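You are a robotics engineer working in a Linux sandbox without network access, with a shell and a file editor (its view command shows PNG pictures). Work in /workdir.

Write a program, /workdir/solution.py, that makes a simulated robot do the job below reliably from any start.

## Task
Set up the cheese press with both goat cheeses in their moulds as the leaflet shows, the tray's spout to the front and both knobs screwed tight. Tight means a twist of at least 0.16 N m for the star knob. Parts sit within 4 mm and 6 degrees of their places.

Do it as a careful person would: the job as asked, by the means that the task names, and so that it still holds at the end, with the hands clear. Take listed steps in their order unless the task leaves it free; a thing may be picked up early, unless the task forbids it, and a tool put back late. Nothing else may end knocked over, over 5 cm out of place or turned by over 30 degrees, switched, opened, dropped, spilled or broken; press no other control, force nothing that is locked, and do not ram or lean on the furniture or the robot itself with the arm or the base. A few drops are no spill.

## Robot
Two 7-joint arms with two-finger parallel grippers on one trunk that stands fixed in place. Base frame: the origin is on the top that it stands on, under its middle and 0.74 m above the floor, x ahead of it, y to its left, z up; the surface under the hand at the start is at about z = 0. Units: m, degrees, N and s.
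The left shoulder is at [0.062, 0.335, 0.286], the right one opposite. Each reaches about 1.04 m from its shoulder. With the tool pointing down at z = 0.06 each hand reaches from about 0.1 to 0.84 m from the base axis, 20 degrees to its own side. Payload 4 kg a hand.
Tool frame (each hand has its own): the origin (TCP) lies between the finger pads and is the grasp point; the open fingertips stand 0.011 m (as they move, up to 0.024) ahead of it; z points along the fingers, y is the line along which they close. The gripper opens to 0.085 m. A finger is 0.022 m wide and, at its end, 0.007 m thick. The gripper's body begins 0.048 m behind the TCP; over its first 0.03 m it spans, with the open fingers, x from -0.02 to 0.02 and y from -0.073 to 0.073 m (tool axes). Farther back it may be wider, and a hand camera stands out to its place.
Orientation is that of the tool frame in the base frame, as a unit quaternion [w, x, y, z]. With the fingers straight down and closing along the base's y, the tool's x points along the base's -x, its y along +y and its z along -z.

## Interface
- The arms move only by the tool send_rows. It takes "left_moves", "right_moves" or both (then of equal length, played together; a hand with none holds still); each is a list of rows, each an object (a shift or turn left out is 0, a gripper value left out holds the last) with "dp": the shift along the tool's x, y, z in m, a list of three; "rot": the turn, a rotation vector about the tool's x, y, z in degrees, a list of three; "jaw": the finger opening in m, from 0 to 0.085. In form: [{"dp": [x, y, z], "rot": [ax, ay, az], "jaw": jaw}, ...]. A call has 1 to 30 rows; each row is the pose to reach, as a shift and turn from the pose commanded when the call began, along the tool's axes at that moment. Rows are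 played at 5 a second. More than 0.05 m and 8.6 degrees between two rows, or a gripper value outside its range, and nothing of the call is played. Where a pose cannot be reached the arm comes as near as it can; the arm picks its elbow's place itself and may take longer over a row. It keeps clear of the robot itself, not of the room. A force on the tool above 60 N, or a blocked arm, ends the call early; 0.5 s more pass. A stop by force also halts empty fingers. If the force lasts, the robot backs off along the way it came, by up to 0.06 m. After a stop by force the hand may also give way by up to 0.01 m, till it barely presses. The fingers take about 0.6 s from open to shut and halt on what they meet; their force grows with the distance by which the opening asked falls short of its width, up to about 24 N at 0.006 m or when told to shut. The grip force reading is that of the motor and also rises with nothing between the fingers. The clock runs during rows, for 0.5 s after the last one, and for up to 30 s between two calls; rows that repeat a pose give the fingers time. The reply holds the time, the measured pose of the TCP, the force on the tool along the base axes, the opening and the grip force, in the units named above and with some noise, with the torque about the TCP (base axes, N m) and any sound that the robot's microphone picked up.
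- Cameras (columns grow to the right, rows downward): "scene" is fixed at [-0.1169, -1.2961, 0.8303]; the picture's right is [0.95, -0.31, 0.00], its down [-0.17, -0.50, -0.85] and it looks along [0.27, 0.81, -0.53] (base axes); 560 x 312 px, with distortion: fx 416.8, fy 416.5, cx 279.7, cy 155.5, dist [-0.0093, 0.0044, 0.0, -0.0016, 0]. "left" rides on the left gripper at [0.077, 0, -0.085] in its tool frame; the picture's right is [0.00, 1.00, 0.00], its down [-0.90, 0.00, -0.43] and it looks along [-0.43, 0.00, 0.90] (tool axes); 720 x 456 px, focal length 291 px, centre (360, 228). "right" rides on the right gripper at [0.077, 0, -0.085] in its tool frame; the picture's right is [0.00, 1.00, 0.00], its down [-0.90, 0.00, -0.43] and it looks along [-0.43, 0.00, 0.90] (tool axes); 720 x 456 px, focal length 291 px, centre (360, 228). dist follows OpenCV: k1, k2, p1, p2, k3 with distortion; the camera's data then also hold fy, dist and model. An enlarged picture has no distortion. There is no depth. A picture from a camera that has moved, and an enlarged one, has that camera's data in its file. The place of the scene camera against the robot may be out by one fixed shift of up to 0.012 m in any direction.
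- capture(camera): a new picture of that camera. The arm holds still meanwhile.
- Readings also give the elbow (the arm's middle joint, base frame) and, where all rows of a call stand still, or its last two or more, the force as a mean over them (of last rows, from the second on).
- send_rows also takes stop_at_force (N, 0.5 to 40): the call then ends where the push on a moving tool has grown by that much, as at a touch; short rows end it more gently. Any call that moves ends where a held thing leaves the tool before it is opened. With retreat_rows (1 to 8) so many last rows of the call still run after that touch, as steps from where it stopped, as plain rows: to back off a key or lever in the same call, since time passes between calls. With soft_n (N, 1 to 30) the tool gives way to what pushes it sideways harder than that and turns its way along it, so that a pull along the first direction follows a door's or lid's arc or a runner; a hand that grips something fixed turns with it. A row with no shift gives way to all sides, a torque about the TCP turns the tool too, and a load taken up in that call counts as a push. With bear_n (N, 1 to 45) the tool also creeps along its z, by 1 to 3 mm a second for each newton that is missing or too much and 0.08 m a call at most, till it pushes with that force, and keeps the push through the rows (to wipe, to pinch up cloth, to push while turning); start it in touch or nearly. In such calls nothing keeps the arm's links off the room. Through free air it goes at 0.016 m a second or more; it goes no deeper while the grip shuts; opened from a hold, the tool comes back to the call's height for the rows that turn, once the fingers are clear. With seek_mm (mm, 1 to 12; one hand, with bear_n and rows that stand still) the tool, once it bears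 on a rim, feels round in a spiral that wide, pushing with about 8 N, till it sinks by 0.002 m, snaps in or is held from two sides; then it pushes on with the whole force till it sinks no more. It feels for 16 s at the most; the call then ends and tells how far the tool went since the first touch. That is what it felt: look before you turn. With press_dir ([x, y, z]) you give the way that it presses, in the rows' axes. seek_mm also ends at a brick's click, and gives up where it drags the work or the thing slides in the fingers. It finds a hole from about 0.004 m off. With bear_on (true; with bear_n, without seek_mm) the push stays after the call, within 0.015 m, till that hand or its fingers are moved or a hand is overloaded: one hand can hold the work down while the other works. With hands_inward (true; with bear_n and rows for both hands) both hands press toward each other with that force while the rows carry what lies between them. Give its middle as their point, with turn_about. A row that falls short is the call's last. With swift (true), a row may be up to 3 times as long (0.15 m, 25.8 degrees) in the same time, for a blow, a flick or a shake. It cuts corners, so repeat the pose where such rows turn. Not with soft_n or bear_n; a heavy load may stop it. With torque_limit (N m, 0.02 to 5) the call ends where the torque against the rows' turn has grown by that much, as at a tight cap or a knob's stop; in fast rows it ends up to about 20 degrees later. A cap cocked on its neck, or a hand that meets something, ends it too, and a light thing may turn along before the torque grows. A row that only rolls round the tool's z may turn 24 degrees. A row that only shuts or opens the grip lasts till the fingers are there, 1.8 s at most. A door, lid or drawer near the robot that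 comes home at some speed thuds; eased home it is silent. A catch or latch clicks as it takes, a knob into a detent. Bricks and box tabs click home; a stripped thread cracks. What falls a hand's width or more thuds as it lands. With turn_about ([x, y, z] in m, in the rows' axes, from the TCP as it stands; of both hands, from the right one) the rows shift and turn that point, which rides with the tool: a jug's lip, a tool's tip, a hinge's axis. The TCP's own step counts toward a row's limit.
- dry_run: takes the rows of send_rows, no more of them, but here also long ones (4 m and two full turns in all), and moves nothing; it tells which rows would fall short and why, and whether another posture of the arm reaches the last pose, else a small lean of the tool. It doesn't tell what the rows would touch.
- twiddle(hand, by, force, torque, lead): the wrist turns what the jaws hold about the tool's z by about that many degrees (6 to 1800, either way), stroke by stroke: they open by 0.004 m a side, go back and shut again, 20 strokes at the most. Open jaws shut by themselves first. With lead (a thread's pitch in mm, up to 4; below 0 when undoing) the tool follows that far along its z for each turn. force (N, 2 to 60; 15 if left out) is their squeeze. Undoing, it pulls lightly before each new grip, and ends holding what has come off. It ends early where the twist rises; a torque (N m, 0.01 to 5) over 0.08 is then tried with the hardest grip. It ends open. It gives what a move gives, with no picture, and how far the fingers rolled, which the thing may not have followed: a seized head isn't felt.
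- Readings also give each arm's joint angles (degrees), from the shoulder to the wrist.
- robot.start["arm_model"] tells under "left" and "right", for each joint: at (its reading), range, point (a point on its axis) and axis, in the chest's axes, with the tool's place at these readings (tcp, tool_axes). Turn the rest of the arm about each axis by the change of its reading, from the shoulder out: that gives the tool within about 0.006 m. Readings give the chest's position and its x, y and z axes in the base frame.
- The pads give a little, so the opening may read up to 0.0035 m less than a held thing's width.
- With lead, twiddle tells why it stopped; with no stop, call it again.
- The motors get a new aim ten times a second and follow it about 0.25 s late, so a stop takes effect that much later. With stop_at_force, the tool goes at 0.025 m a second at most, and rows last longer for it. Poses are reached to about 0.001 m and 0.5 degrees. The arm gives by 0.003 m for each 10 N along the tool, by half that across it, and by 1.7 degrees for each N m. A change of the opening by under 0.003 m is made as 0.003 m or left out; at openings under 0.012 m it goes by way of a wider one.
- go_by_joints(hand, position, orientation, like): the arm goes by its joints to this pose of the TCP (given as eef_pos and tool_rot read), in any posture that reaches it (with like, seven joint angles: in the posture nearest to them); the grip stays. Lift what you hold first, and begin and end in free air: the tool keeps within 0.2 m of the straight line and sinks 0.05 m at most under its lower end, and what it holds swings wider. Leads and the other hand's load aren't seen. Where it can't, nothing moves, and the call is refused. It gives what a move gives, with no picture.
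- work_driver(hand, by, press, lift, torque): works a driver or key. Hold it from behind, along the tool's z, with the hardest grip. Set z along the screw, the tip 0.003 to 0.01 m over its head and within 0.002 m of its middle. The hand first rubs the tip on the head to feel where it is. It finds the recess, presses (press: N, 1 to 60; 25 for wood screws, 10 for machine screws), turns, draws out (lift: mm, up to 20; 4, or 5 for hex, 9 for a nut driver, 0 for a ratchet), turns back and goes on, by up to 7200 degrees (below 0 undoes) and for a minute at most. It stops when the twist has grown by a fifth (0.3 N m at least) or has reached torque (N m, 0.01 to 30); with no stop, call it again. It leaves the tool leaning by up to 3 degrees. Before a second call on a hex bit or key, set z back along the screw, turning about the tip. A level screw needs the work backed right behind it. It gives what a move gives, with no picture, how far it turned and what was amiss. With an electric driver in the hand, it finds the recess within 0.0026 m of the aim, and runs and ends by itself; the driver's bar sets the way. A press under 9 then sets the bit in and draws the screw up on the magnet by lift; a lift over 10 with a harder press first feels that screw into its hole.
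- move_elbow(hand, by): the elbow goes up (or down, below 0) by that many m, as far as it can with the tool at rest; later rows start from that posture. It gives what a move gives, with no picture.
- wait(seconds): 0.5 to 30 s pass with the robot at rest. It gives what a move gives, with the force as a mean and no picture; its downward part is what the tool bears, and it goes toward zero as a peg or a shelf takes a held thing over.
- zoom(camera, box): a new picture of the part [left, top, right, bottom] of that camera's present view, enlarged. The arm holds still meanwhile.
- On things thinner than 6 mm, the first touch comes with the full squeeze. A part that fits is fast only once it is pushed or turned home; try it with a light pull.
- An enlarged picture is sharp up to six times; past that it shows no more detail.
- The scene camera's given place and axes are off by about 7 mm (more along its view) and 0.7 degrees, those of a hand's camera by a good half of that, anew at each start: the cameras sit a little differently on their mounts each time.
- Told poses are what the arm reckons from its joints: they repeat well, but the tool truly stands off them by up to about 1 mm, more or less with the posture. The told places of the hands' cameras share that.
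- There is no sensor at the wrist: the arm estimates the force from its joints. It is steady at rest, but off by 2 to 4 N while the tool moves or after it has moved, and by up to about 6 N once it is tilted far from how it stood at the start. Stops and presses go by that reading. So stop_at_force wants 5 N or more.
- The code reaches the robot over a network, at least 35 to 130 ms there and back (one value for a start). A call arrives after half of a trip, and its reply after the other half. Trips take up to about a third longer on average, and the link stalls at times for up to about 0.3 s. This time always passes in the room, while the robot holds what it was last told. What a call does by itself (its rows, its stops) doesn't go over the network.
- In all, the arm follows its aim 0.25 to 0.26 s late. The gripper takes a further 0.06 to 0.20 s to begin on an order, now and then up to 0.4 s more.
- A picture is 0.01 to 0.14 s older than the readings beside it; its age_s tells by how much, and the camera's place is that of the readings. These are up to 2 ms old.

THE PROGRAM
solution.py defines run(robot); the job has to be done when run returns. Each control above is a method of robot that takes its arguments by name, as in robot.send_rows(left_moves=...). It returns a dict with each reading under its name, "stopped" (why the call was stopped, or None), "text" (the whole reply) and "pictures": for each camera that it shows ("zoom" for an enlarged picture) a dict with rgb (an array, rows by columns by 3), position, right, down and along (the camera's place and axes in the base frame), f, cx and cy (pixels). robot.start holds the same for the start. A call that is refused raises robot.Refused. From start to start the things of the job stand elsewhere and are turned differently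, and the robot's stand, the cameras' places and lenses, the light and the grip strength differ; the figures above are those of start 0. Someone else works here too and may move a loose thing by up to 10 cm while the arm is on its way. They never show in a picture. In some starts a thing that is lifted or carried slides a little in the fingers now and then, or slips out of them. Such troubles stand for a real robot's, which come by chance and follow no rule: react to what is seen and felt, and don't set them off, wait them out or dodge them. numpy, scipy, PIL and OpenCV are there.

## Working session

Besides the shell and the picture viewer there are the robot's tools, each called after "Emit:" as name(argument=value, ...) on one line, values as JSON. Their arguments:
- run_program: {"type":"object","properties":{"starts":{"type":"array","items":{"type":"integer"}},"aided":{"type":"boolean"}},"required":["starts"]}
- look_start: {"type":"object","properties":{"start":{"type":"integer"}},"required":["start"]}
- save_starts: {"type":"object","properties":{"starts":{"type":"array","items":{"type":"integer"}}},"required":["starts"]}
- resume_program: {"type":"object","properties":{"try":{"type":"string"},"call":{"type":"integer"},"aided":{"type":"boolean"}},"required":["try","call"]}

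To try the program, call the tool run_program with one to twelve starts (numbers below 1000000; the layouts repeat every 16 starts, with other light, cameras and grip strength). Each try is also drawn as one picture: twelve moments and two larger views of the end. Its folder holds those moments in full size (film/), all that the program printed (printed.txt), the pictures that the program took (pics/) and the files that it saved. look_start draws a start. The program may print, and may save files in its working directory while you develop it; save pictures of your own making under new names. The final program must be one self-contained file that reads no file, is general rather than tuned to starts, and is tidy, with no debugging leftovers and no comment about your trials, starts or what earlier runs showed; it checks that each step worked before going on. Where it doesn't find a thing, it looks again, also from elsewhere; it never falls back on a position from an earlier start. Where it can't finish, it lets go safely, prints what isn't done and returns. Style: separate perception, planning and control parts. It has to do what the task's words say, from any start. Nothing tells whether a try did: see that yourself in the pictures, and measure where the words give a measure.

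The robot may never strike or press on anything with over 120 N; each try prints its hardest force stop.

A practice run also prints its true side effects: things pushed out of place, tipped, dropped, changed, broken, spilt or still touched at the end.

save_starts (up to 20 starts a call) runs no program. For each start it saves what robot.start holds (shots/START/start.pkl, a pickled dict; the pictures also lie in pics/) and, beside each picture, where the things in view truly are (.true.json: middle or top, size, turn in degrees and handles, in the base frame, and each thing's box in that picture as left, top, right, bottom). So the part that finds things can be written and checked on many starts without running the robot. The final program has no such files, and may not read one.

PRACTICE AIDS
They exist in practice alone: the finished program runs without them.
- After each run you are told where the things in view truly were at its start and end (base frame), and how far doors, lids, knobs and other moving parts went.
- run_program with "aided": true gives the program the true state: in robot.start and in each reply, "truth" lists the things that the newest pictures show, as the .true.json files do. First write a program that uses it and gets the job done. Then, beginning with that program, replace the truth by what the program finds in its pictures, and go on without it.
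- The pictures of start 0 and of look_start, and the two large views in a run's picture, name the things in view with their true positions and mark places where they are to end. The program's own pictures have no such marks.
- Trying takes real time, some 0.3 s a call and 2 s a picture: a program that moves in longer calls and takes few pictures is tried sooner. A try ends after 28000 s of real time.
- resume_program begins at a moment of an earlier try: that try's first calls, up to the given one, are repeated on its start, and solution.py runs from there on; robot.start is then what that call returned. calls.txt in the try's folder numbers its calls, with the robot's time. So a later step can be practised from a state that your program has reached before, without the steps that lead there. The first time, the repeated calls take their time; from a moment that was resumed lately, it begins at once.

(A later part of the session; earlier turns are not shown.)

```bash
cd /workdir; cat src/35_scene.py src/40_planning.py src/50_control.py dev/survey_job.py dev/rec.py
```

```text
# ----------------------------------------------------------------------------
# Perception: what stands where
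# ----------------------------------------------------------------------------

class Table:
    """The outline of the table top as far as it has been seen, and how often each spot was."""

    def __init__(self, shoulders):
        spots = np.array(list(product(np.arange(-0.12, 0.9, 0.03), np.arange(-1.1, 1.1, 0.03))))
        near = np.min([norm(spots - shoulder[:2], axis=1) for shoulder in shoulders], axis=0)
        self.spots = np.c_[spots, 0 * near][(near < 0.8) & (near > 0.08)]
        self.looks = np.zeros(len(self.spots))
        self.corners = np.zeros((0, 2))

    def absorb(self, view):
        points = np.vstack([self.corners, view.table_points()]).astype(np.float32)
        self.corners = cv2.approxPolyDP(cv2.convexHull(points), 0.003, True)[:, 0]
        self.looks += self.covered(view)

    def covered(self, sight):
        steep = norm(self.spots[:, :2] - sight.eye[:2], axis=1) < 1.25 * sight.eye[2]
        return steep & sight.shows(self.spots)

    def overhang(self, points, walls_only=False):
        """How far points lie beyond the outline. A wall may stand at any edge but the robot's."""
        along = unit(np.roll(self.corners, -1, axis=0) - self.corners)
        outward = np.c_[along[:, 1], -along[:, 0]]
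        beyond = points[:, :2] @ outward.T - (self.corners * outward).sum(1)
        return beyond[:, outward[:, 0] > (-0.3 if walls_only else -2)].max(1)

    def interest(self):
        """How much there is to learn by looking at each spot."""
        beyond = np.maximum([self.overhang(self.spots), self.overhang(self.spots, True)], 0)
        return 0.15 ** self.looks * np.exp(-beyond.sum(0) / 0.1)


class Scene:
    """What is known of the table and of everything on it."""

    def __init__(self, shoulders):
        self.table = Table(shoulders)
        self.robot = Thing(Kind("robot", robot_shape(shoulders), radius=450), np.eye(4))
        self.leaflet = None
        self.base = None
        self.base_fixed = False
        self.loose = []
        self.fitted = []

    @property
    def press(self):
        return [self.base] + self.fitted if self.base else []

    @property
    def fixtures(self):
        return [self.robot] + [self.leaflet] * bool(self.leaflet)

    def things(self, *without):
        return [thing for thing in self.fixtures + self.press + self.loose if thing not in without]

    def of_kind(self, kind):
        return [thing for thing in self.loose if thing.kind is kind]

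    def wanted(self, kind):
        return kind.count - sum(thing.kind is kind for thing in self.fitted)

    def complete(self):
        return bool(self.base) and all(len(self.of_kind(kind)) >= self.wanted(kind) for kind in PARTS)

    def absorb(self, view):
        """Takes in a picture from well above the table."""
        self.table.absorb(view)
        plan = plan_of(view, self.table, 0.003)
        for leaflet in detect(plan_of(view, self.table, 0.006), LEAFLET, self.table, [self.robot]):
            if leaflet.merit > (self.leaflet.merit if self.leaflet else 0):
                self.leaflet = leaflet
        if self.base_fixed:
            self.track_press(view)
        else:
            for base in detect(plan, BASE, self.table, self.fixtures):
                if base.merit > (self.base.merit - 0.05 if self.base else 0):
                    self.base = base
        standing = self.fixtures + self.press
        self.loose = [thing for thing in self.loose if not self.gone(view, thing)
                      and not any(overlap(thing, other) for other in standing)]
        for kind in filter(self.wanted, PARTS):
            for new in detect(plan, kind, self.table, standing):
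                rivals = [old for old in self.loose if overlap(old, new)]
                if all(new.merit > old.merit - 0.1 * (old.kind is kind) for old in rivals):
                    self.loose = [old for old in self.loose if old not in rivals] + [new]

    def gone(self, view, thing):
        """Whether a picture has a clear view of a thing's place and does not show it there."""
        others = self.things(thing)
        outline = carry(thing.pose, thing.kind.shape.points)
        return (gap(thing.pose, view.pose) < 0.9 * view.eye[2]
                and unhidden(view, outline, others, 5 * MM).mean() > 0.85
                and settle(view, thing, others, 6.0) is None)

    def track_press(self, view, carried=()):
        """Measures the press anew, searching round about if it has moved. True if it was seen."""
        others = self.fixtures + self.loose + list(carried)
        doubt = 1.5 if view.camera.calibrated else 6.0
        result = fit(view, self.press, (doubt, doubt, doubt / 2, 0.1, 0.1, doubt / 3), others)
        _dbg("press", round(result.support, 2), round(result.visible, 2), (result.pose[:3, 3] / MM).round(1), round(yaw_of(result.pose), 2))
        if result.visible < 0.15:
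            return False
        if result.support < 0.5:
            plan = plan_of(view, self.table, 0.003)
            near = norm(plan.spots - self.base.pose[:2, 3], axis=2) < 0.15
            for pose in [self.base.pose] + plan.proposals(BASE, 0.0, near):
                motion = facing(pose, yaw_of(self.base.pose), BASE) @ inv(self.base.pose)
                other = fit(view, [thing.moved(motion) for thing in self.press],
                            (4, 4, doubt / 2, 0.1, 0.1, 2), others)
                if other.visible > 0.15 and other.support > result.support + 0.05:
                    result = other
        if result.support < 0.42:
            return False
        if view.camera.calibrated or gap(result.pose, self.base.pose) > 0.015:
            motion = upright(*result.pose[:2, 3], 0, yaw_of(result.pose)) @ inv(self.base.pose)
            for thing in self.press:
                thing.pose = motion @ thing.pose
        return True

# ----------------------------------------------------------------------------
# Planning: reach and routes
# ----------------------------------------------------------------------------

MAX_TWIST = 160
SURVEY_HEIGHT = 0.36


class Reach:
    """Where an arm can go with its elbow up. Twist is 0 with the camera facing the shoulder."""

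    def __init__(self, start, name):
        model = start["arm_model"][name]
        chest = frame(start["chest position"], np.transpose(start["chest axes"]))
        joints = carry(chest, model["point"])
        self.shoulder = np.r_[joints[0, :2], joints[1, 2]]
        self.upper = norm(joints[3] - joints[1])
        self.fore = norm(joints[5] - joints[3])
        self.hand = norm(carry(chest, model["tcp"]) - joints[5])
        bends = np.cos(np.radians(model["range"][3]))
        self.longest, self.shortest = np.sqrt(
            self.upper ** 2 + self.fore ** 2 + 2 * self.upper * self.fore * bends)
        self.wrist_bend = model["range"][5][1]
        self.roll_sense = -np.sign(np.dot(model["axis"][6], model["tool_axes"][2]))

    def wrist(self, pose):
        return carry(pose, (0, 0, -self.hand)) - self.shoulder

    def azimuth(self, pose):
        x, y, _ = self.wrist(pose)
        return np.degrees(np.arctan2(y, x))

    def twist(self, pose, near=0.0):
        return near + wrap(yaw_of(pose) - self.azimuth(pose) - 180 - near)

    def station(self, azimuth, radius, z, twist=0.0):
        spot = carry(upright(*self.shoulder[:2], z, azimuth), (radius, 0, 0))
        return tool_pose(spot, azimuth + 180 + twist)

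    def margin(self, pose):
        """About how far, in m, the pose lies inside the arm's range."""
        wrist = self.wrist(pose)
        span, level = norm(wrist), norm(wrist[:2])
        cosine = (span ** 2 + self.fore ** 2 - self.upper ** 2) / (2 * span * self.fore)
        rise = np.arctan2(wrist[2], level) - np.arccos(np.clip(cosine, -1, 1))
        forearm = np.r_[np.cos(rise) * wrist[:2] / level, np.sin(rise)]
        bend = np.degrees(np.arccos(np.clip(forearm @ pose[:3, 2], -1, 1)))
        return min(span - self.shortest, self.longest - span, (self.wrist_bend - bend) * 2 * MM,
                   level - 0.13)

    def crossing(self, start, twist, goal, bow=0.0):
        """Poses from start to goal that pass round the shoulder and spare the wrist's end stop."""
        yaws = [self.azimuth(start) + twist, self.azimuth(goal) + self.twist(goal)]
        leans = [upright(yaw=-yaw - 180) @ pose for yaw, pose in zip(yaws, (start, goal))]
        radii = [norm(pose[:2, 3] - self.shoulder[:2]) for pose in (start, goal)]
        poses = []
        for share in np.linspace(0, 1, 13):
            spot = start[:3, 3] + share * (goal[:3, 3] - start[:3, 3])
            out = spot[:2] - self.shoulder[:2]
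            bulge = np.sin(np.pi * share)
            least = min(np.interp(share, (0, 1), radii), 0.27)
            spot[:2] = self.shoulder[:2] + unit(out) * max(norm(out) + bow * bulge, least)
            yaw = np.interp(share, (0, 1), yaws) + 180
            poses.append(frame(spot, turn((0, 0, yaw)) @ blend(*leans, share)[:3, :3]))
        return poses


def stations(reach):
    """Poses, high over everything, to look for the parts from."""
    poses = [reach.station(azimuth, radius, SURVEY_HEIGHT, twist) for azimuth, radius, twist
             in product(range(-90, 91, 18), (0.26, 0.38, 0.5), (-120, -60, 0, 60, 120))]
    return [pose for pose in poses if reach.margin(pose) > 0.01]


def arm_gap(reach, pose, other_reach, other_pose):
    """Level distance between two arms, each taken as the line from its shoulder to its hand."""
    lines = [np.linspace(arm.shoulder[:2], at[:2, 3], 12)
             for arm, at in ((reach, pose), (other_reach, other_pose))]
    return norm(lines[0][:, None] - lines[1], axis=2).min()

# ----------------------------------------------------------------------------
# Control
# ----------------------------------------------------------------------------

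OPEN = 0.085
MAX_ROWS = 30


class Setback(Exception):
    """A step did not go as planned."""


def paced(leg, step, swing):
    """Poses along a leg, a row apart, with a gentle start and end."""
    lengths = [max(norm(b[:3, 3] - a[:3, 3]) / step, norm(turn_between(a, b)) / swing, 1e-6)
               for a, b in zip(leg, leg[1:])]
    marks = np.r_[0, np.cumsum(lengths)]
    count = int(np.ceil(marks[-1] + 1)) if marks[-1] > 0.4 else 1
    speeds = np.ones(count)
    speeds[[0, -1]] = 0.5
    places = np.interp(np.cumsum(speeds) / speeds.sum() * marks[-1], marks, range(len(leg)))
    return [blend(leg[int(place)], leg[min(int(place) + 1, len(leg) - 1)], place % 1)
            for place in places]


class Rig:
    """The link to the robot, with its latest readings."""

    def __init__(self, robot):
        self.robot = robot
        self.readings = dict(robot.start)

    def call(self, control, **arguments):
        try:
            reply = getattr(self.robot, control)(**arguments)
        except self.robot.Refused as refusal:
            raise Setback(f"{control} was refused: {refusal}") from None
        self.readings.update(reply)
        return reply


class Arm:
    def __init__(self, rig, name):
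        self.rig = rig
        self.name = name
        self.reach = Reach(rig.readings, name)
        self.camera = Camera(rig.readings["pictures"][name])

    def reading(self, name):
        return self.rig.readings[f"{self.name}_{name}"]

    @property
    def pose(self):
        w, x, y, z = self.reading("tool_rot")
        return frame(self.reading("eef_pos"), Rotation.from_quat((x, y, z, w)).as_matrix())

    @property
    def opening(self):
        return min(max(self.reading("gripper_width"), 0.0), OPEN)

    @property
    def twist(self):
        return self.reach.twist(self.pose, self.reach.roll_sense * self.reading("joint angles")[6])

    def view(self, picture):
        return View(self.camera, picture, self.reading("eef_pos"), self.opening)

    def look(self, box=None):
        if box is None:
            return self.view(self.rig.call("capture", camera=self.name)["pictures"][self.name])
        return self.view(self.rig.call("zoom", camera=self.name, box=box)["pictures"]["zoom"])

    def rows(self, poses, jaw=None):
        here = self.pose
        rows = [{"dp": carry(inv(here), pose[:3, 3]).tolist(),
                 "rot": turn_between(here, pose).tolist()} for pose in poses]
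        if jaw is not None:
            rows = [dict(row, jaw=float(jaw)) for row in rows]
        return {f"{self.name}_moves": rows}

    def can_follow(self, poses):
        picked = np.unique(np.linspace(0, len(poses) - 1, MAX_ROWS).round().astype(int))
        try:
            reply = self.rig.call("dry_run", **self.rows([poses[index] for index in picked]))
        except Setback:
            return False
        return "fall short" not in reply["text"]

    def play(self, poses, jaw=None, **options):
        return self.rig.call("send_rows", **self.rows(poses, jaw), **options)

    def follow(self, legs, jaw=None, step=0.045, swing=8.0):
        """Moves along the legs of a route, and checks that it got there."""
        batches = [[]]
        for leg in legs:
            poses = paced(leg, step, swing)
            for part in np.array_split(poses, -(-len(poses) // (MAX_ROWS - 1))):
                if len(batches[-1]) + len(part) >= MAX_ROWS:
                    batches.append([])
                batches[-1].extend(part)
        batches[-1].append(batches[-1][-1])
        for poses in batches:
            reply = self.play(poses, jaw)
            if reply["stopped"]:
                raise Setback(f"the {self.name} arm was stopped: {reply['stopped']}")
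            if (norm(self.pose[:3, 3] - poses[-1][:3, 3]) > 0.006
                    or norm(turn_between(self.pose, poses[-1])) > 3):
                raise Setback(f"the {self.name} arm fell short of a pose")

    def move(self, goal, jaw=None, **pace):
        self.follow([[self.pose, goal]], jaw, **pace)

def run(robot):
    rig = Rig(robot)
    arms = [Arm(rig, n) for n in ("left", "right")]
    table = Table([a.reach.shoulder for a in arms])
    for a in arms:
        table.absorb(a.view(robot.start["pictures"][a.name]))
    for look in range(3):
        interest = table.interest()
        options = []
        for a, b in (arms, arms[::-1]):
            for pose in stations(a.reach):
                if table.overhang(pose[None, :3, 3], True)[0] > -0.13 or table.overhang(pose[None, :3, 3])[0] > 0.08 or norm(pose[:2, 3]) < 0.22 or arm_gap(a.reach, pose, b.reach, b.pose) < 0.28:
                    continue
                gain = interest[table.covered(Sight(a.camera, pose, OPEN))].sum()
                cost = max(gap(pose, a.pose) / 0.22, abs(a.reach.twist(pose) - a.twist) / 40)
                options.append((gain / (6 + cost), gain, a, pose))
        options.sort(key=lambda o: -o[0])
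        for _, gain, a, pose in options[:8]:
            top = at_height(a.pose, SURVEY_HEIGHT)
            legs = [[a.pose, top], a.reach.crossing(top, a.twist, pose)]
            if a.can_follow(legs[0] + legs[1]):
                0 and print(a.name, pose[:3, 3].round(2), round(a.reach.twist(pose)), round(gain), round(interest.sum()))
                try:
                    a.follow(legs)
                except Setback as e:
                    print(e)
                table.absorb(a.look())
                break
            print('no')


# ---- development recorder ----
import pickle as _pickle, time as _time
class _Rec:
    def __init__(s, robot):
        s.robot = robot; s.start = robot.start; s.Refused = robot.Refused; s.n = 0; s.last = dict(robot.start); s.log = open('log.txt', 'w'); s.t0 = _time.time()
        _pickle.dump({k: v for k, v in robot.start.items()}, open('start.pkl', 'wb'))
    def __getattr__(s, name):
        def f(**kw):
            r = getattr(s.robot, name)(**kw); s.n += 1
            s.last.update(r)
            h = kw.get('hand') or kw.get('camera') or ('left' if 'left_moves' in kw else 'right')
            rows = kw.get(h + '_moves', [])
            extra = [l[:260] for l in r['text'].split('\n') if not l.startswith(('left_', 'right_', 'right joints', 'left joints', 'chest', 'clock', 'taken', 'truth'))]
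            opts = {k: v for k, v in kw.items() if not k.endswith('_moves') and k not in ('hand', 'camera', 'box')}
            line = f"{s.n} t={s.last['clock']} real={_time.time()-s.t0:.0f} {name} {h[0]} n={len(rows)} {opts or ''}"
            if h + '_eef_pos' in r:
                line += f" p={[round(1000*x,1) for x in r[h+'_eef_pos']]} F={r[h+'_ft_force']} T={r[h+'_ft_torque'][2]} w={r[h+'_gripper_width']} g={r[h+'_grasp_force']} j={[round(x) for x in r[h+'_joint angles']]}"
            print(line, *extra, file=s.log, flush=True)
            if r.get('pictures'):
                st = {k: v for k, v in s.last.items() if k not in ('pictures', 'text', 'arm_model')}
                st['pic'] = {k: v for k, v in list(r['pictures'].values())[0].items() if k != 'rgb'}; st['call'] = (name, kw); st['n'] = s.n
                _pickle.dump(st, open(f'pics/{s.n:04d}.pkl', 'wb'))
            return r
        return f
_run = run
def run(robot):
    global _REC
    _REC = _Rec(robot)
    _run(_REC)
def _dbg(*a):
    print('   #', *a, file=_REC.log, flush=True)
```

```bash
cd /workdir; cat dev/ds.py dev/t3.py dev/meas.py dev/mini.py dev/mont.py dev/lay.py; ls runs; ls runs/011 | head; ls runs/008/*
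```

```text
import pickle,sys,glob,json,time,re
exec(''.join(open(f).read() for f in sorted(glob.glob('/workdir/src/*.py')))); sys.path.insert(0,'/workdir/dev'); from mont import mont
def _dbg(*a): print('#',*a)
np.set_printoptions(precision=2,suppress=True,linewidth=170)
NAMES={'press base':BASE,'whey tray':TRAY,'drain plate':PLATE,'cheese mould':MOULD,'fresh goat cheese':CHEESE,'wooden follower':FOLLOWER,'press beam':BEAM,'star knob':KNOB,'leaflet':LEAFLET}
def truth_things(lists):
    T={}
    for l in lists:
        for t in l or []:
            if t['name'] in NAMES:
                p=upright(*t['centre'][:2],t['foot_top_z'][0],t['yaw'])
                if t['name']=='whey tray': p=p@frame((0,.0165,0))
                T[(t['name'],tuple(t['centre']))]=Thing(NAMES[t['name']],p)
    return list(T.values())
def load(run):
    st=pickle.load(open(run+'/start.pkl','rb')); cams={h:Camera(st['pictures'][h]) for h in('left','right')}
    V={}
    def mk(h,pic,r):
        v=View(cams[h],pic,r[h+'_eef_pos'],r[h+'_gripper_width']); v.rgb=pic['rgb']; v.st=r; v.hand=h; return v
    for k,h in((-1,'left'),(0,'right')): V[k]=mk(h,st['pictures'][h],st)
    pk=sorted(glob.glob(run+'/pics/*.pkl')); pn=sorted([f for f in glob.glob(run+'/pics/*.png') if '/000_' not in f],key=lambda f:int(f.split('/')[-1].split('_')[0]))
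    for a,b in zip(pk,pn):
        r=pickle.load(open(a,'rb')); V[r['n']]=mk(r['call'][1]['camera'],dict(r['pic'],rgb=cv2.imread(b)[...,::-1].copy()),r)
    return st,cams,V
def draw(v,things,im=None,col=(0,0,255),k=1):
    if im is None: im=cv2.resize(v.rgb[...,::-1],None,fx=k,fy=k,interpolation=cv2.INTER_CUBIC)
    for t in things:
        P,_=t.kind.shape.edges(carry(inv(t.pose),v.eye))
        for u in (v.project(carry(t.pose,P))+.5)*k-.5:
            if np.abs(u).max()<5000: cv2.circle(im,tuple(int(x) for x in np.round(u*8)),6,col,-1,16,3)
    return im
def survey_runs(): return {int(r.split('start')[1]):r for r in glob.glob('/workdir/runs/01[01]_start*')}
exec(open('/workdir/dev/ds.py').read())
def _dbg(*a): LOG.append(' '.join(f'{x:.2f}' if isinstance(x,float) else str(x) for x in a))
ims=[]
SH=[np.array([.06,.33]),np.array([.06,-.33])]
for s,run in sorted(survey_runs().items()):
    if len(sys.argv)>1 and str(s) not in sys.argv[1:]: continue
    st,cams,V=load(run); TT=truth_things([v.st.get('truth') for v in V.values()]); LOG=[]
    sc=Scene(SH); sc.table.absorb(V[-1]); sc.table.absorb(V[0]); t0=time.time(); done=None
    for n,v in V.items():
        sc.absorb(v); bad=[]
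        if done is None and sc.complete(): done=n
        for t in sc.things(sc.robot):
            C=[x for x in TT if x.kind is t.kind]
            if not C:
                if n==9: print('  notruth',t.kind.name,t.pose[:2,3],round(yaw_of(t.pose)),round(t.merit,2))
                continue
            m=min(C,key=lambda x:gap(x.pose,t.pose)); d=gap(m.pose,t.pose); a=abs(wrap(yaw_of(m.pose)-yaw_of(t.pose),t.kind.period or 1))
            if n>0 and not(d<.02 and (a<6 or t.kind is KNOB)): print('  FALSE',s,n,t.kind.name,t.pose[:2,3],round(d*1000),round(a),round(t.merit,2))
    B=[x for x in TT if x.kind is BASE][0]
    for n,v in V.items():
        b=settle(v,B,[sc.robot],6)
        if b:
            for side in(-1,1): has_labels(v,b,side,sc.things(sc.base))
    print(s,round(time.time()-t0,1),'complete at',done,'leaflet',sc.leaflet and round(sc.leaflet.merit,2),'missing:',[k.name for k in PARTS if len(sc.of_kind(k))<k.count],LOG)
import sys,glob,pickle
exec(open('/workdir/src/00_head.py').read()); exec(open('/workdir/src/10_geometry.py').read())
from scipy.optimize import least_squares
np.set_printoptions(precision=2,suppress=True,linewidth=150)
s_,c_=np.sin(np.radians(25.5)),np.cos(np.radians(25.5))
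NOM=frame([.077,0,-.085],np.array([[0,1,0],[-c_,0,-s_],[-s_,0,c_]]).T)
class V:
    def __init__(s,st,rgb):
        p=st['pic']; s.rgb=rgb; s.f=p['f']; s.c=np.array([p['cx'],p['cy']])-0.5
        R=Rotation.from_matrix(np.array([p['right'],p['down'],p['along']]).T).as_matrix()
        s.told=frame(st['right_eef_pos'],R@NOM[:3,:3].T)@NOM; s.pose=s.told
        g=cv2.GaussianBlur(rgb.astype('f4'),(0,0),1.0)
        s.gx=cv2.Sobel(g,-1,1,0)/8; s.gy=cv2.Sobel(g,-1,0,1)/8
    def project(s,P,pose=None):
        q=carry(inv(s.pose if pose is None else pose),P); return q[...,:2]/q[...,2:]*s.f+s.c
    def ortho(s,T,w,h,res=1e-4):
        u,v=np.meshgrid(np.arange(-w/2,w/2,res),np.arange(-h/2,h/2,res))
        uv=s.project(carry(T,np.stack([u,-v,0*u],-1))).astype('f4')
        return cv2.remap(s.rgb,uv[...,0],uv[...,1],cv2.INTER_CUBIC)[...,::-1].copy()
    def match(s,P,Tn,reach):
        uv=s.project(P); t=unit(s.project(P+Tn*1e-4)-uv); n=np.c_[-t[:,1],t[:,0]]
        k=np.arange(-reach,reach+1); q=(uv[:,None]+k[None,:,None]*n[:,None]).astype('f4')
        gx=cv2.remap(s.gx,q[...,0],q[...,1],1); gy=cv2.remap(s.gy,q[...,0],q[...,1],1)
        a=norm(gx*n[:,None,0:1]+gy*n[:,None,1:2],axis=-1); b=norm(gx*t[:,None,0:1]+gy*t[:,None,1:2],axis=-1)
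        sc=(a-b)*np.exp(-(k/reach)**2*1.5); i=np.clip(sc.argmax(1),1,len(k)-2); r=np.arange(len(P))
        l,m,h=a[r,i-1],a[r,i],a[r,i+1]
        for _ in range(2):
            i=np.clip(i+(h>m)-(l>m)*1*(h<=m),1,len(k)-2); l,m,h=a[r,i-1],a[r,i],a[r,i+1]
        ok=(m>2.5)&(m>=l)&(m>=h)&(uv>4).all(1)&(uv<[715,451]).all(1)&(m>2*b[r,i])
        off=k[i]+0.5*(l-h)/(l-2*m+h-1e-6)
        return ok,uv+off[:,None]*n,n
def views(run):
    pk=sorted(glob.glob(run+'/pics/*.pkl')); pn=[f for f in sorted(glob.glob(run+'/pics/*.png')) if '/000' not in f]
    return {int(b.split('/')[-1][:3]):V(pickle.load(open(a,'rb')),cv2.imread(b)[...,::-1].copy()) for a,b in zip(pk,pn)}
def draw(v,shape,T):
    im=v.rgb[...,::-1].copy(); P,_=shape.edges(carry(inv(T),v.pose[:3,3]))
    for u in v.project(carry(T,P)): cv2.circle(im,tuple(int(x) for x in np.round(u*8)),6,(0,0,255),-1,16,3)
    return im
def bundle(make,dims,T0,vs,mount,free_mount=False,reaches=(14,8,5,3,3),zfree=0.01,jit=0.3):
    names=list(dims); x=np.r_[np.zeros(6),[dims[k] for k in names],mount,np.zeros(3*len(vs))]; x0=x.copy(); n=len(names)
    def un(x):
        return T0@nudge(x[:6]),make(**dict(zip(names,x[6:6+n]))),[frame(x[12+n+3*i:15+n+3*i]*MM)@v.told@nudge(x[6+n:12+n]) for i,v in enumerate(vs)]
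    sig=np.r_[20,20,zfree,.01,.01,20,np.full(n,3.),np.full(6,10 if free_mount else 1e-3),np.full(3*len(vs),jit)]
    for reach in reaches:
        T,sh,C=un(x); obs=[]
        for v,c in zip(vs,C):
            v.pose=c; vis=~sh.hides(carry(inv(T),c[:3,3]),sh.points,-.25*MM)
            ok,uv,nn=v.match(carry(T,sh.points),sh.tangents@T[:3,:3].T,reach); ok&=vis; obs.append((ok,uv[ok],nn[ok]))
        def res(x):
            T,sh,C=un(x); r=np.concatenate([((v.project(carry(T,sh.points[ok]),c)-uv)*nn).sum(1) for v,c,(ok,uv,nn) in zip(vs,C,obs)])
            k=reach/4; return np.r_[np.sign(r)*k*np.sqrt(np.log1p((r/k)**2)),(x-x0)/sig]
        x=least_squares(res,x,diff_step=None,x_scale=1.0,method='lm',max_nfev=20*len(x)).x
    T,sh,C=un(x)
    for v,c in zip(vs,C): v.pose=c
    print('pose',T[:3,3]*1000,round(yaw_of(T),2),{k:round(float(a),2) for k,a in zip(names,x[6:])},'mount',x[6+n:12+n],'rms',res(x).std().round(2),'\n jit',x[12+n:])
    return T,sh,x[6+n:12+n]
class S(Shape):
    def line(s,a,b): s.curve(np.linspace(a,b,30)[1:-1])
    def circle(s,r,z,x=0,y=0):
        a=np.linspace(0,2*np.pi,41); r=r/np.cos(a[1]/2); s.curve(np.c_[x+r*np.cos(a),y+r*np.sin(a),0*a+z])
import numpy as np, time, os, pickle
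from scipy.spatial.transform import Rotation as Rot
R0=np.diag([-1.,1,-1])
def Rz(a): return Rot.from_euler('z',a,degrees=True).as_matrix()
def down(yaw,tilt=0): return Rz(yaw)@R0@Rot.from_euler('y',tilt,degrees=True).as_matrix()
def q2R(q): return Rot.from_quat([q[1],q[2],q[3],q[0]]).as_matrix()
class H:
    def __init__(s,robot,name):
        s.robot=robot; s.n=name; s.r=robot.start; s.sync()
    def sync(s):
        s.p=np.array(s.r[s.n+'_eef_pos']); s.R=q2R(s.r[s.n+'_tool_rot'])
    def move(s,p=None,R=None,jaw=None,step=0.045,hold=0,**kw):
        p=s.p if p is None else np.array(p,float); R=s.R if R is None else R
        rv=Rot.from_matrix(s.R.T@R).as_rotvec(degrees=True)
        n=max(1,int(np.ceil(max(np.linalg.norm(p-s.p)/step,np.linalg.norm(rv)/8))))
        if n+hold>30:
            s.move((s.p+p)/2,s.R@Rot.from_rotvec(rv/2,degrees=True).as_matrix(),jaw,step,**kw); return s.move(p,R,jaw,step,hold,**kw)
        dp=s.R.T@(p-s.p)
        rows=[{'dp':list(dp*min(k,n)/n),'rot':list(rv*min(k,n)/n)} for k in range(1,n+1+hold)]
        if jaw is not None:
            for r in rows: r['jaw']=jaw
        t=time.time()
        s.r=s.robot.send_rows(**{s.n+'_moves':rows},**kw)
        s.p=p; s.R=R
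        e=np.array(s.r[s.n+'_eef_pos'])-p
        print(s.n[0],(p*1000).round(1),'e',(e*1000).round(1),'F',s.r[s.n+'_ft_force'],'w',s.r[s.n+'_gripper_width'],s.r[s.n+'_grasp_force'],(s.r['stopped'] or '')[:110],[l for l in s.r['text'].split('\n') if not l.startswith(('left','right_','right joints','chest','clock','stopped'))] or '','t',s.r['clock'],round(time.time()-t,1))
        if s.r['stopped'] or np.linalg.norm(e)>0.004: s.sync(); s.R=R
        return s.r
    def view(s,target,yaw,dist,elev=90):
        """camera looks at the target from the given elevation"""
        R=down(yaw,25.6-(90-elev))
        along=R@np.array([-0.432,0,0.902])
        s.move(np.array(target)-along*dist-R@np.array([0.077,0,-0.085]),R,hold=1)
    def at(s,P,k):
        d=np.array(P)-(s.p+s.R@np.array([0.077,0,-0.085])); d=s.R.T@d
        z=d@[-0.432,0,0.902]; u=360+290.8*d[1]/z; v=228+290.8*(d@[-0.902,0,-0.432])/z
        u=np.clip(u,360/k,720-360/k); v=np.clip(v,228/k,456-228/k)
        return s.zoom(k,u,v)
    def cap(s): return s.robot.capture(camera=s.n)
    def zoom(s,k,u=360,v=228): return s.robot.zoom(camera=s.n,box=[u-360/k,v-228/k,u+360/k,v+228/k])
def T(robot,name): return [t for t in robot.start['truth'] if t['name']==name]
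class Rec:
    """records every call with its result"""
    def __init__(s,robot): s.robot=robot; s.start=robot.start; s.Refused=robot.Refused; s.n=0; s.last=robot.start
    def __getattr__(s,name):
        def f(**kw):
            r=getattr(s.robot,name)(**kw); s.n+=1
            if 'right_eef_pos' in r: s.last=r
            if r.get('pictures'):
                st={k:v for k,v in s.last.items() if k not in('pictures','text','arm_model')}
                st['pic']={k:v for k,v in list(r['pictures'].values())[0].items() if k!='rgb'}; st['call']=(name,kw); st['truth']=r.get('truth')
                pickle.dump(st,open(f'pics/{s.n:03d}.pkl','wb'))
            return r
        return f
def tip(w): 
    return 0.011+0.057*(np.sqrt(1-min(0.656,abs(w/2-0.005)/0.057)**2)-0.755)
def at(c,yaw,x,y,z): return np.array([c[0],c[1],0])+Rz(yaw)@[x,y,0]+[0,0,z]
BASE=(.32098,-.18876); BY=87.09
def yawto(h,p,y0,y1):
    n=int(np.ceil(abs(y1-y0)/150+1e-6)); p0=h.p.copy()
    for k in range(1,n+1): h.move(p0+(np.array(p)-p0)*k/n,down(y0+(y1-y0)*k/n))
def fine(h,p):
    h.move(p,hold=1); e=np.array(p)-h.r[h.n+'_eef_pos']
    if np.linalg.norm(e[:2])>0.0003: h.move(p+e,hold=1); print('   fine ->',((h.r[h.n+'_eef_pos']-p)*1000).round(2))
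def job(h,src,y0,y1,w,opening,jaw,ztip,dst,y2,zdst,release,hover,zc=0.19):
    h.move([h.p[0],h.p[1],zc]); yawto(h,[src[0],src[1],zc],y0,y1)
    h.move([src[0],src[1],ztip+tip(w)+0.03],jaw=opening); fine(h,np.array([src[0],src[1],ztip+tip(w)]))
    h.move(jaw=jaw,hold=1); h.move(h.p+[0,0,0.03],hold=2); h.cap()
    h.move([src[0],src[1],zc+0.02]); yawto(h,[dst[0],dst[1],zc+0.02],y1,y2)
    z=zdst+ztip+tip(w)
    fine(h,np.array([dst[0],dst[1],z+hover])); h.cap(); h.zoom(1.7,360,220)
    if release is None: return
    r=h.move(h.p-[0,0,hover+0.004],step=0.004,stop_at_force=6); print('  seat err',(r[h.n+'_eef_pos'][2]-z)*1000)
    h.move(jaw=release,hold=1); h.move(h.p+[0,0,0.06]); h.cap()
import sys, cv2, numpy as np
def mont(files, out, cols=2, rot=False, scale=1.0, label=False):
    ims=[cv2.imread(f) if isinstance(f,str) else f for f in files]
    if rot: ims=[cv2.rotate(i,cv2.ROTATE_180) for i in ims]
    if scale!=1: ims=[cv2.resize(i,None,fx=scale,fy=scale,interpolation=cv2.INTER_AREA if scale<1 else cv2.INTER_CUBIC) for i in ims]
    h=max(i.shape[0] for i in ims); w=max(i.shape[1] for i in ims)
    rows=(len(ims)+cols-1)//cols
    o=np.zeros((rows*h,cols*w,3),np.uint8)
    for k,i in enumerate(ims):
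        o[k//cols*h:k//cols*h+i.shape[0],k%cols*w:k%cols*w+i.shape[1]]=i
        if label and isinstance(files[k],str): cv2.putText(o,'/'.join(files[k].split('/')[-3::2]),(k%cols*w+4,k//cols*h+14),0,0.45,(0,255,255),1)
    cv2.imwrite(out,o)
if __name__=='__main__':
    import argparse
    p=argparse.ArgumentParser(); p.add_argument('out'); p.add_argument('files',nargs='+'); p.add_argument('-c',type=int,default=2); p.add_argument('-r',action='store_true'); p.add_argument('-s',type=float,default=1); p.add_argument('-l',action='store_true')
    a=p.parse_args(); mont(a.files,a.out,a.c,a.r,a.s,a.l)
import json, pickle, numpy as np, cv2
ims=[]
for s in range(16):
    st=pickle.load(open(f'shots/{s}/start.pkl','rb'))
    T={}
    for c in ('scene','left','right'):
        for t in json.load(open(f'shots/{s}/pics/000_{c}.true.json'))['things']:
            T[(t['name'],tuple(t['centre']))]=t
    im=np.full((400,500,3),255,np.uint8)
    P=lambda x,y:(int(200-y*350),int(320-x*350))
    print(s, len(T), st['left_eef_pos'],st['left_tool_rot'],st['right_eef_pos'],st['right_tool_rot'],st['chest position'], st['arm_model']['left']['point'][0], st['arm_model']['right']['point'][0])
    for t in T.values():
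        a=np.radians(t['yaw']);R=np.array([[np.cos(a),-np.sin(a)],[np.sin(a),np.cos(a)]])
        pts=[P(*(np.array(t['centre'][:2])+R@(np.array(t['size'][:2])/2*q))) for q in ([1,1],[1,-1],[-1,-1],[-1,1])]
        cv2.polylines(im,[np.array(pts)],True,(0,0,0))
        cv2.line(im,P(*t['centre'][:2]),P(*(np.array(t['centre'][:2])+R@[0,t['size'][1]/2])),(0,0,255))
        cv2.putText(im,t['name'].split()[-1][:4],P(*t['centre'][:2]),0,0.4,(255,0,0))
        if t['name'] in('press base','whey tray','leaflet','press beam','drain plate'): print('    ',t['name'],t['centre'],t['size'],t['yaw'])
    for y in (.33,-.33): cv2.circle(im,P(.06,y),16,(0,128,0),2)
    cv2.circle(im,P(0,0),16,(0,128,128),2)
    for h in ('left','right'): cv2.circle(im,P(*st[h+'_eef_pos'][:2]),4,(255,0,255),-1)
    cv2.putText(im,str(s),(5,20),0,0.7,(0,0,0)); cv2.rectangle(im,(0,0),(499,399),(0,0,0))
    ims.append(im)
import sys; sys.path.insert(0,'dev')
from mont import mont
mont(ims,'dev/a.png',4)
002_start0
003_start0
004_start0
005_start0
006_start0
007_start0
008_start0
009_start0
010_start0
010_start1
010_start4
010_start8
011_start10
011_start11
011_start12
011_start13
011_start14
011_start15
011_start2
011_start3
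011_start5
011_start6
011_start7
011_start9ls: cannot access 'runs/011': No such file or directory
ls: cannot access 'runs/008/*': No such file or directory
```

View /workdir/start0/pics/000_scene.png

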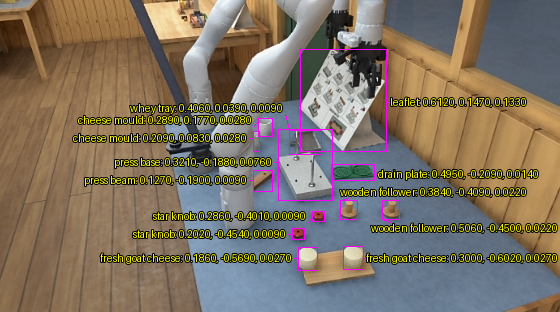

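```bash
cd /workdir; python3 dev/lay.py | grep -E "^[0-9]|base|leaflet" | cut -c1-170; cat runs/008_start0/printed.txt | cut -c1-220 | head -80
```

```text
0 13 [0.5386, 0.0722, 0.355] [0.0, -0.001, 1.0, 0.0] [0.4581, -0.2924, 0.3552] [0.0, 0.0, 1.0, 0.0] [-0.0, -0.0001, 0.2859] [0.06, 0.33, -0.1283] [0.06, -0.33, -0.1283]
     press base [0.321, -0.188, 0.076] [0.23, 0.124, 0.151] 87.0
     leaflet [0.612, 0.147, 0.133] [0.42, 0.193, 0.265] -87.0
1 13 [0.4152, 0.4696, 0.3449] [0.0, 0.001, 1.0, 0.0] [0.3708, 0.0618, 0.2543] [0.0, 0.001, 1.0, 0.0] [-0.0001, -0.0001, 0.286] [0.06, 0.33, -0.1283] [0.06, -0.33, -0.1283
     press base [0.361, 0.196, 0.076] [0.23, 0.124, 0.151] -132.0
2 13 [0.4605, 0.2882, 0.2516] [0.0, -0.001, 1.0, -0.001] [0.4373, -0.1426, 0.2831] [0.001, 0.0, 1.0, 0.001] [0.0001, -0.0001, 0.2858] [0.06, 0.33, -0.1283] [0.06, -0.33, 
     press base [0.296, -0.069, 0.076] [0.23, 0.124, 0.151] -164.0
     leaflet [0.653, 0.132, 0.133] [0.42, 0.193, 0.265] -94.0
3 14 [0.4272, 0.1704, 0.3391] [0.001, -0.001, 1.0, 0.0] [0.4537, -0.299, 0.3052] [0.0, 0.0, 1.0, 0.0] [0.0001, -0.0002, 0.2859] [0.06, 0.33, -0.1283] [0.06, -0.33, -0.128
     press base [0.409, -0.125, 0.076] [0.23, 0.124, 0.151] -93.0
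     leaflet [0.684, 0.16, 0.133] [0.42, 0.193, 0.265] -81.0
4 13 [0.4301, 0.162, 0.3146] [0.0, -0.001, 1.0, 0.0] [0.4561, -0.2954, 0.3556] [0.001, 0.0, 1.0, 0.0] [-0.0, 0.0, 0.2859] [0.06, 0.33, -0.1283] [0.06, -0.33, -0.1283]
     press base [0.502, -0.291, 0.076] [0.23, 0.124, 0.151] 177.0
     leaflet [0.632, 0.174, 0.133] [0.42, 0.193, 0.265] -90.0
5 13 [0.4728, 0.2693, 0.3222] [0.0, -0.001, 1.0, 0.001] [0.4151, -0.1974, 0.3362] [0.0, 0.0, 1.0, 0.0] [0.0001, -0.0002, 0.2859] [0.06, 0.33, -0.1283] [0.06, -0.33, -0.12
     press base [0.391, -0.144, 0.076] [0.23, 0.124, 0.151] 94.0
     leaflet [0.684, 0.118, 0.133] [0.42, 0.193, 0.265] -92.0
6 11 [0.388, 0.4449, 0.3522] [-0.001, 0.0, 1.0, 0.0] [0.3745, 0.0368, 0.3133] [0.0, 0.001, 1.0, 0.0] [-0.0001, 0.0, 0.2858] [0.06, 0.33, -0.1283] [0.06, -0.33, -0.1283]
     press base [0.392, 0.122, 0.076] [0.23, 0.124, 0.151] -133.0
7 14 [0.4533, 0.0768, 0.3327] [0.0, -0.001, 1.0, 0.0] [0.4712, -0.2709, 0.3109] [0.0, 0.0, 1.0, 0.0] [0.0, -0.0, 0.2858] [0.06, 0.33, -0.1283] [0.06, -0.33, -0.1283]
     press base [0.235, -0.158, 0.076] [0.23, 0.124, 0.151] -110.0
     leaflet [0.6, 0.183, 0.133] [0.42, 0.193, 0.265] -93.0
8 14 [0.4652, 0.6106, 0.283] [0.001, 0.0, 1.0, 0.0] [0.3747, 0.031, 0.2706] [0.0, 0.0, 1.0, 0.0] [0.0, -0.0001, 0.2857] [0.06, 0.33, -0.1283] [0.06, -0.33, -0.1283]
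     press base [0.386, 0.076, 0.076] [0.23, 0.124, 0.151] -44.0
     leaflet [0.736, 0.063, 0.133] [0.42, 0.193, 0.265] -141.0
9 13 [0.4262, 0.1721, 0.3367] [0.0, -0.001, 1.0, 0.0] [0.4326, -0.1561, 0.2781] [0.001, -0.001, 1.0, -0.001] [-0.0001, -0.0001, 0.2858] [0.06, 0.33, -0.1283] [0.06, -0.33
     press base [0.386, -0.122, 0.076] [0.23, 0.124, 0.151] -89.0
     leaflet [0.668, 0.14, 0.133] [0.42, 0.193, 0.265] -90.0
10 13 [0.4147, 0.1991, 0.3505] [0.0, -0.001, 1.0, 0.0] [0.489, -0.2371, 0.2999] [0.0, 0.0, 1.0, -0.001] [0.0002, -0.0, 0.2857] [0.06, 0.33, -0.1283] [0.06, -0.33, -0.1283
     press base [0.571, -0.203, 0.076] [0.23, 0.124, 0.151] 179.0
     leaflet [0.697, 0.161, 0.133] [0.42, 0.193, 0.265] -86.0
11 13 [0.4203, 0.5061, 0.2631] [0.0, 0.0, 1.0, 0.001] [0.3757, 0.0082, 0.2865] [0.0, 0.0, 1.0, -0.001] [-0.0001, 0.0001, 0.2857] [0.06, 0.33, -0.1283] [0.06, -0.33, -0.12
     press base [0.484, 0.143, 0.076] [0.23, 0.124, 0.151] -19.0
12 13 [0.4363, 0.1447, 0.2509] [0.0, -0.001, 1.0, 0.001] [0.4226, -0.1824, 0.3517] [0.001, 0.0, 1.0, 0.001] [0.0001, -0.0001, 0.2857] [0.06, 0.33, -0.1283] [0.06, -0.33, 
     press base [0.385, -0.168, 0.076] [0.23, 0.124, 0.151] -117.0
     leaflet [0.69, 0.186, 0.133] [0.42, 0.193, 0.265] -97.0
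13 13 [0.4229, 0.1808, 0.3499] [0.001, -0.001, 1.0, 0.0] [0.4646, -0.2825, 0.2761] [0.0, 0.0, 1.0, 0.0] [0.0, -0.0003, 0.2857] [0.06, 0.33, -0.1283] [0.06, -0.33, -0.1283
     press base [0.555, -0.217, 0.076] [0.23, 0.124, 0.151] -71.0
     leaflet [0.688, 0.174, 0.133] [0.42, 0.193, 0.265] -82.0
14 13 [0.4433, 0.1231, 0.2699] [0.0, -0.001, 1.0, 0.0] [0.4566, -0.2941, 0.2912] [0.0, -0.001, 1.0, 0.0] [-0.0001, -0.0, 0.2858] [0.06, 0.33, -0.1283] [0.06, -0.33, -0.12
     press base [0.373, -0.236, 0.076] [0.23, 0.124, 0.151] -88.0
     leaflet [0.628, 0.155, 0.133] [0.42, 0.193, 0.265] -94.0
15 13 [0.4149, 0.1977, 0.3458] [-0.001, -0.002, 1.0, 0.0] [0.4281, -0.1677, 0.2715] [0.0, 0.0, 1.0, 0.0] [0.0002, 0.0001, 0.2856] [0.06, 0.33, -0.1283] [0.06, -0.33, -0.1
     press base [0.38, -0.135, 0.076] [0.23, 0.124, 0.151] -87.0
     leaflet [0.665, 0.22, 0.133] [0.42, 0.193, 0.265] -93.0
r [ 185.9 -568.6   55.7] e [0.  0.  0.2] F [1.3, 1.2, 0.3] w 0.0588 0.0   t 124.1 5.8
r [ 185.6 -568.4  210. ] e [   0.5   -0.8 -131.1] F [0.9, 1.8, -0.2] w 0.0499 2.3 stopped in row 1 (right hand): the held thing left the tool; the commanded pose is now the measured one  t 124.7 2.1
r [ 319.2 -223.7  210. ] e [-1.7  1.2  0.7] F [1.1, 0.9, 0.2] w 0.0484 0.0  ['heard: thud'] t 127.2 8.5
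r [ 319.2 -223.7  148.3] e [-1.   0.   1.2] F [-0.6, 0.7, -0.5] w 0.0484 0.0   t 128.5 3.4
r [ 320.2 -223.7  147.2] e [-0.9  0.   1. ] F [-0.4, 0.2, -0.9] w 0.0484 0.1   t 129.5 2.7
   fine -> [ 0.1   0.01 -0.14]
r [ 320.2 -223.7  119.2] e [-0.5  0.6  0.9] F [-0.3, -0.4, -0.1] w 0.0484 0.0   t 131.6 4.5
  seat err -0.241024580330082
r [ 320.2 -223.7  119.2] e [-0.6  0.6  0.9] F [-0.3, -0.2, 0.1] w 0.0624 0.0   t 132.8 4.2
r [ 320.2 -223.7  179.2] e [-1.4  0.5  1.3] F [0.1, -0.6, -0.5] w 0.0624 0.0   t 133.8 2.4
r [ 320.2 -223.7  190. ] e [-1.   0.5  1.3] F [-0.4, -0.5, -1.3] w 0.0624 0.0   t 134.6 2.6
r [ 300. -602.  190.] e [0.  1.6 0.9] F [0.5, -1.1, 0.2] w 0.0708 0.1   t 137.8 6.2
r [ 300.  -602.    55.3] e [-0.3  0.9  0.7] F [1.1, 0.1, 1.3] w 0.0703 0.1   t 139.9 5.5
r [ 300.3 -602.9   54.7] e [0.  0.4 0. ] F [0.9, 0.4, 1.8] w 0.0703 0.2   t 140.9 2.9
   fine -> [ 0.3  -0.5  -0.64]
r [ 300.3 -602.9   54.7] e [0.1 0.5 0. ] F [1.1, 0.2, 2.1] w 0.0499 2.5   t 142.3 3.8
r [ 300. -602.  210.] e [-1.1  0.4  0.4] F [0.5, -0.5, -0.8] w 0.0499 2.5   t 143.7 4.7
r [ 322.8 -153.8  210. ] e [-1.9  0.4  0.9] F [0.7, 0.7, 0.3] w 0.0499 3.0   t 146.6 10.4
r [ 322.8 -153.8  148.3] e [-2.3  0.3  0.8] F [-0.6, -0.4, -0.9] w 0.0499 2.3   t 147.8 5.0
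r [ 325.  -154.1  147.6] e [-0.8  0.4  0.3] F [-1.0, -0.3, -0.9] w 0.0499 2.8   t 148.8 3.8
   fine -> [ 1.44  0.11 -0.44]
r [ 325.  -154.1  119.6] e [-1.3  0.   1.1] F [-0.8, 0.7, -0.3] w 0.0499 2.6   t 150.9 9.3
  seat err 0.3589754196699213
r [ 325.  -154.1  119.6] e [-1.1  0.8  0.8] F [-0.9, 0.7, 0.4] w 0.0628 0.1   t 152.1 5.1
r [ 325.  -154.1  179.6] e [-1.2  0.5  2.1] F [-0.7, 0.5, 1.7] w 0.0628 0.0   t 153.3 3.6
r [ 325.  -154.1  190. ] e [-1.7  0.   1.4] F [0.1, 0.3, 0.3] w 0.0628 0.1   t 154.2 2.8
r [ 383.8 -409.2  190. ] e [-0.8  1.3  1.2] F [0.6, 0.5, 0.1] w 0.0449 0.0   t 156.7 7.3
r [ 383.8 -409.2   51.6] e [-0.5  0.9  0.9] F [2.1, -0.9, -2.3] w 0.0449 0.1   t 159.1 7.0
r [ 384.3 -410.1   50.8] e [-0.4  1.4  0.8] F [1.9, -1.1, -1.6] w 0.0449 0.1   t 160.1 3.2
   fine -> [ 0.15  0.5  -0.05]
r [ 384.3 -410.1   50.8] e [-0.4  0.4  0.8] F [1.8, -1.2, -1.5] w 0.0216 23.6   t 161.5 5.2
r [ 383.8 -409.2  210. ] e [-0.6  1.1  0.7] F [1.0, -1.5, -0.1] w 0.0216 24.3   t 162.9 6.0
r [ 319.2 -223.7  210. ] e [-2.   1.1  1.1] F [0.5, -0.4, -0.8] w 0.0216 23.8   t 164.7 7.8
r [ 319.2 -223.7  154.6] e [-1.4  0.7  0.5] F [0.1, -0.2, 0.9] w 0.0216 23.5   t 165.9 5.1
r [ 320.6 -224.4  154.2] e [-1.1  1.1  1. ] F [-0.4, -0.2, 1.0] w 0.0216 23.6   t 166.9 4.4
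   fine -> [0.3  0.41 0.55]
r [ 320.6 -224.4  122.2] e [-1.   0.6 -0.2] F [0.4, -0.5, 1.7] w 0.0216 23.9   t 169.2 9.8
  seat err -4.6483308830735375
r [ 320.6 -224.4  122.2] e [-1.2  0.7  1.1] F [0.5, -0.3, 1.4] w 0.0355 0.1   t 170.6 5.1
r [ 320.6 -224.4  182.2] e [-1.5  0.9  0.8] F [1.5, 0.1, -0.4] w 0.0355 0.1   t 171.6 3.0
r [ 320.6 -224.4  190. ] e [-0.9  0.6  0.5] F [1.3, -0.5, -1.1] w 0.0355 0.1   t 172.5 2.9
r [ 506. -450.  190.] e [-1.   1.7  1.1] F [0.1, -0.4, -0.1] w 0.0456 0.0   t 175.2 8.3
r [ 506.  -450.    51.6] e [-0.2  1.   1.3] F [1.3, -0.3, -1.1] w 0.0456 0.1   t 177.6 8.4
r [ 506.2 -451.    50.4] e [-0.7  0.8  1.2] F [2.2, -0.5, -0.6] w 0.0456 0.0   t 178.6 3.3
   fine -> [-0.5  -0.2  -0.05]
r [ 506.2 -451.    50.4] e [-0.7  0.8  1.2] F [2.0, -0.7, -0.4] w 0.0221 23.5   t 180.0 5.5
r [ 506. -450.  210.] e [-0.9  0.3 -0.3] F [-1.7, 1.7, -0.1] w 0.0221 24.1   t 182.1 8.5
r [ 322.8 -153.8  210. ] e [-3.   0.5  0.1] F [0.8, -0.8, 0.9] w 0.0221 23.5   t 184.4 8.9
r [ 322.8 -153.8  154.6] e [-1.5  0.4 -0.2] F [-1.0, 0.2, 0.0] w 0.0221 23.7   t 185.6 4.8
r [ 324.2 -154.2  154.9] e [-1.9  0.2  0.4] F [-1.2, 0.1, -0.6] w 0.0221 24.0   t 187.4 6.3
   fine -> [-0.46 -0.19  0.65]
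r [ 324.2 -154.2  122.9] e [-1.5  1.   3.5] F [0.2, 0.2, 0.7] w 0.0221 24.2 stopped in row 8 (right hand): the force on the tool changed by as much as was asked; the commanded pose now l  t 190.0 10.5
  seat err -0.24833088307352202
r [ 322.7 -153.2  126.4] e [ 0.  -0.1 -0.1] F [0.4, 0.1, -0.5] w 0.0348 0.0   t 191.2 4.4
r [ 322.7 -153.2  186.4] e [-0.2 -0.4 -0.2] F [1.1, 0.3, -0.7] w 0.0348 0.1   t 192.2 2.7
r [ 322.7 -153.2  200. ] e [-0.4 -0.4 -0.2] F [0.8, 0.1, -0.3] w 0.0348 0.0   t 193.1 1.8
r [ 136.4 -183.1  200. ] e [-0.1 -1.2 -1.8] F [1.7, -0.1, 1.1] w 0.0607 0.1   t 195.1 4.8
r [ 136.4 -183.1   26.7] e [7.000e-01 1.000e-01 1.175e+02] F [1.4, 0.0, -0.3] w 0.0607 0.0  ['right hand out of reach, approached as far as the arm can: row 2 (row 2: joint 4 at its end (1 is at the shoulder); short by 0
r [ 135.7 -183.1  -90.8] e [  1.6   0.5 232.9] F [1.7, 0.2, -0.2] w 0.0607 0.1  ['right hand out of reach, approached as far as the arm can: row 1 (row 1: joint 4 at its end (1 is at the shoulder); short by 0.037 m and 0
   fine -> [  0.88   0.46 115.41]
r [ 137.3 -182.6  142.1] e [0.1 0.  0. ] F [1.7, 0.2, -0.1] w 0.0 17.2   t 199.5 3.2
r [ 136.4 -183.1  220. ] e [-0.7 -0.3  0.6] F [1.1, -1.0, 0.3] w 0.0 16.8   t 201.0 3.2
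r [ 321.6 -176.8  220. ] e [0.3 0.5 0.3] F [-0.1, -0.6, -1.0] w 0.0 17.6   t 203.2 4.8
r [ 321.6 -176.8  183.7] e [-0.1  0.5  0.4] F [-0.1, -0.8, 0.2] w 0.0 17.2   t 204.2 2.3
r [ 321.7 -177.3  183.3] e [-0.3  1.   0.9] F [-0.1, -0.9, 0.3] w 0.0 17.5   t 205.2 2.2
   fine -> [-0.19  0.48  0.51]
r [ 321.7 -177.3  141.3] e [0.1 0.6 0.6] F [-0.8, -0.4, -0.5] w 0.0 17.6   t 208.3 5.4
  seat err -3.787526863020113
r [ 321.7 -177.3  141.3] e [0.1 0.6 0.4] F [-0.7, -0.3, -0.5] w 0.0504 0.1   t 209.9 4.0
r [ 321.7 -177.3  201.3] e [-0.3  0.6  1.1] F [-1.5, -0.5, 0.1] w 0.0504 0.1   t 211.1 2.6
r [ 321.7 -177.3  200. ] e [-0.3  0.8  0.6] F [-1.3, -1.1, 0.3] w 0.0504 0.1   t 212.0 2.1
r [ 286.5 -401.   200. ] e [-0.1 -0.3  0.8] F [-0.4, 1.0, -1.1] w 0.0504 0.1   t 213.9 5.7
r [ 286.5 -401.    28.7] e [0.1 0.5 1. ] F [0.8, 0.8, -1.1] w 0.0504 0.0   t 215.6 4.2
r [ 286.3 -401.5   27.7] e [-0.   0.1  1.1] F [0.8, 1.2, -1.0] w 0.0504 0.1   t 216.6 2.7
   fine -> [-0.16 -0.4   0.11]
r [ 286.3 -401.5   27.7] e [0.1 0.1 1.2] F [0.8, 1.2, -0.9] w 0.0367 23.8   t 218.0 4.5
r [ 286.5 -401.   220. ] e [-0.2  1.1  1. ] F [0.8, -0.1, -0.3] w 0.0367 23.4   t 219.6 7.1
r [ 316.7 -273.7  220. ] e [-0.3  1.   0.8] F [0.9, 1.4, -0.7] w 0.0367 23.8   t 221.1 6.2
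r [ 316.7 -273.7  185.7] e [-0.4  1.1  1. ] F [0.1, -1.9, 0.7] w 0.0367 23.6   t 222.1 4.2
r [ 317.  -274.7  184.7] e [-0.3  0.7  0.5] F [0.4, -0.8, 0.8] w 0.0367 23.6   t 223.1 4.0
```

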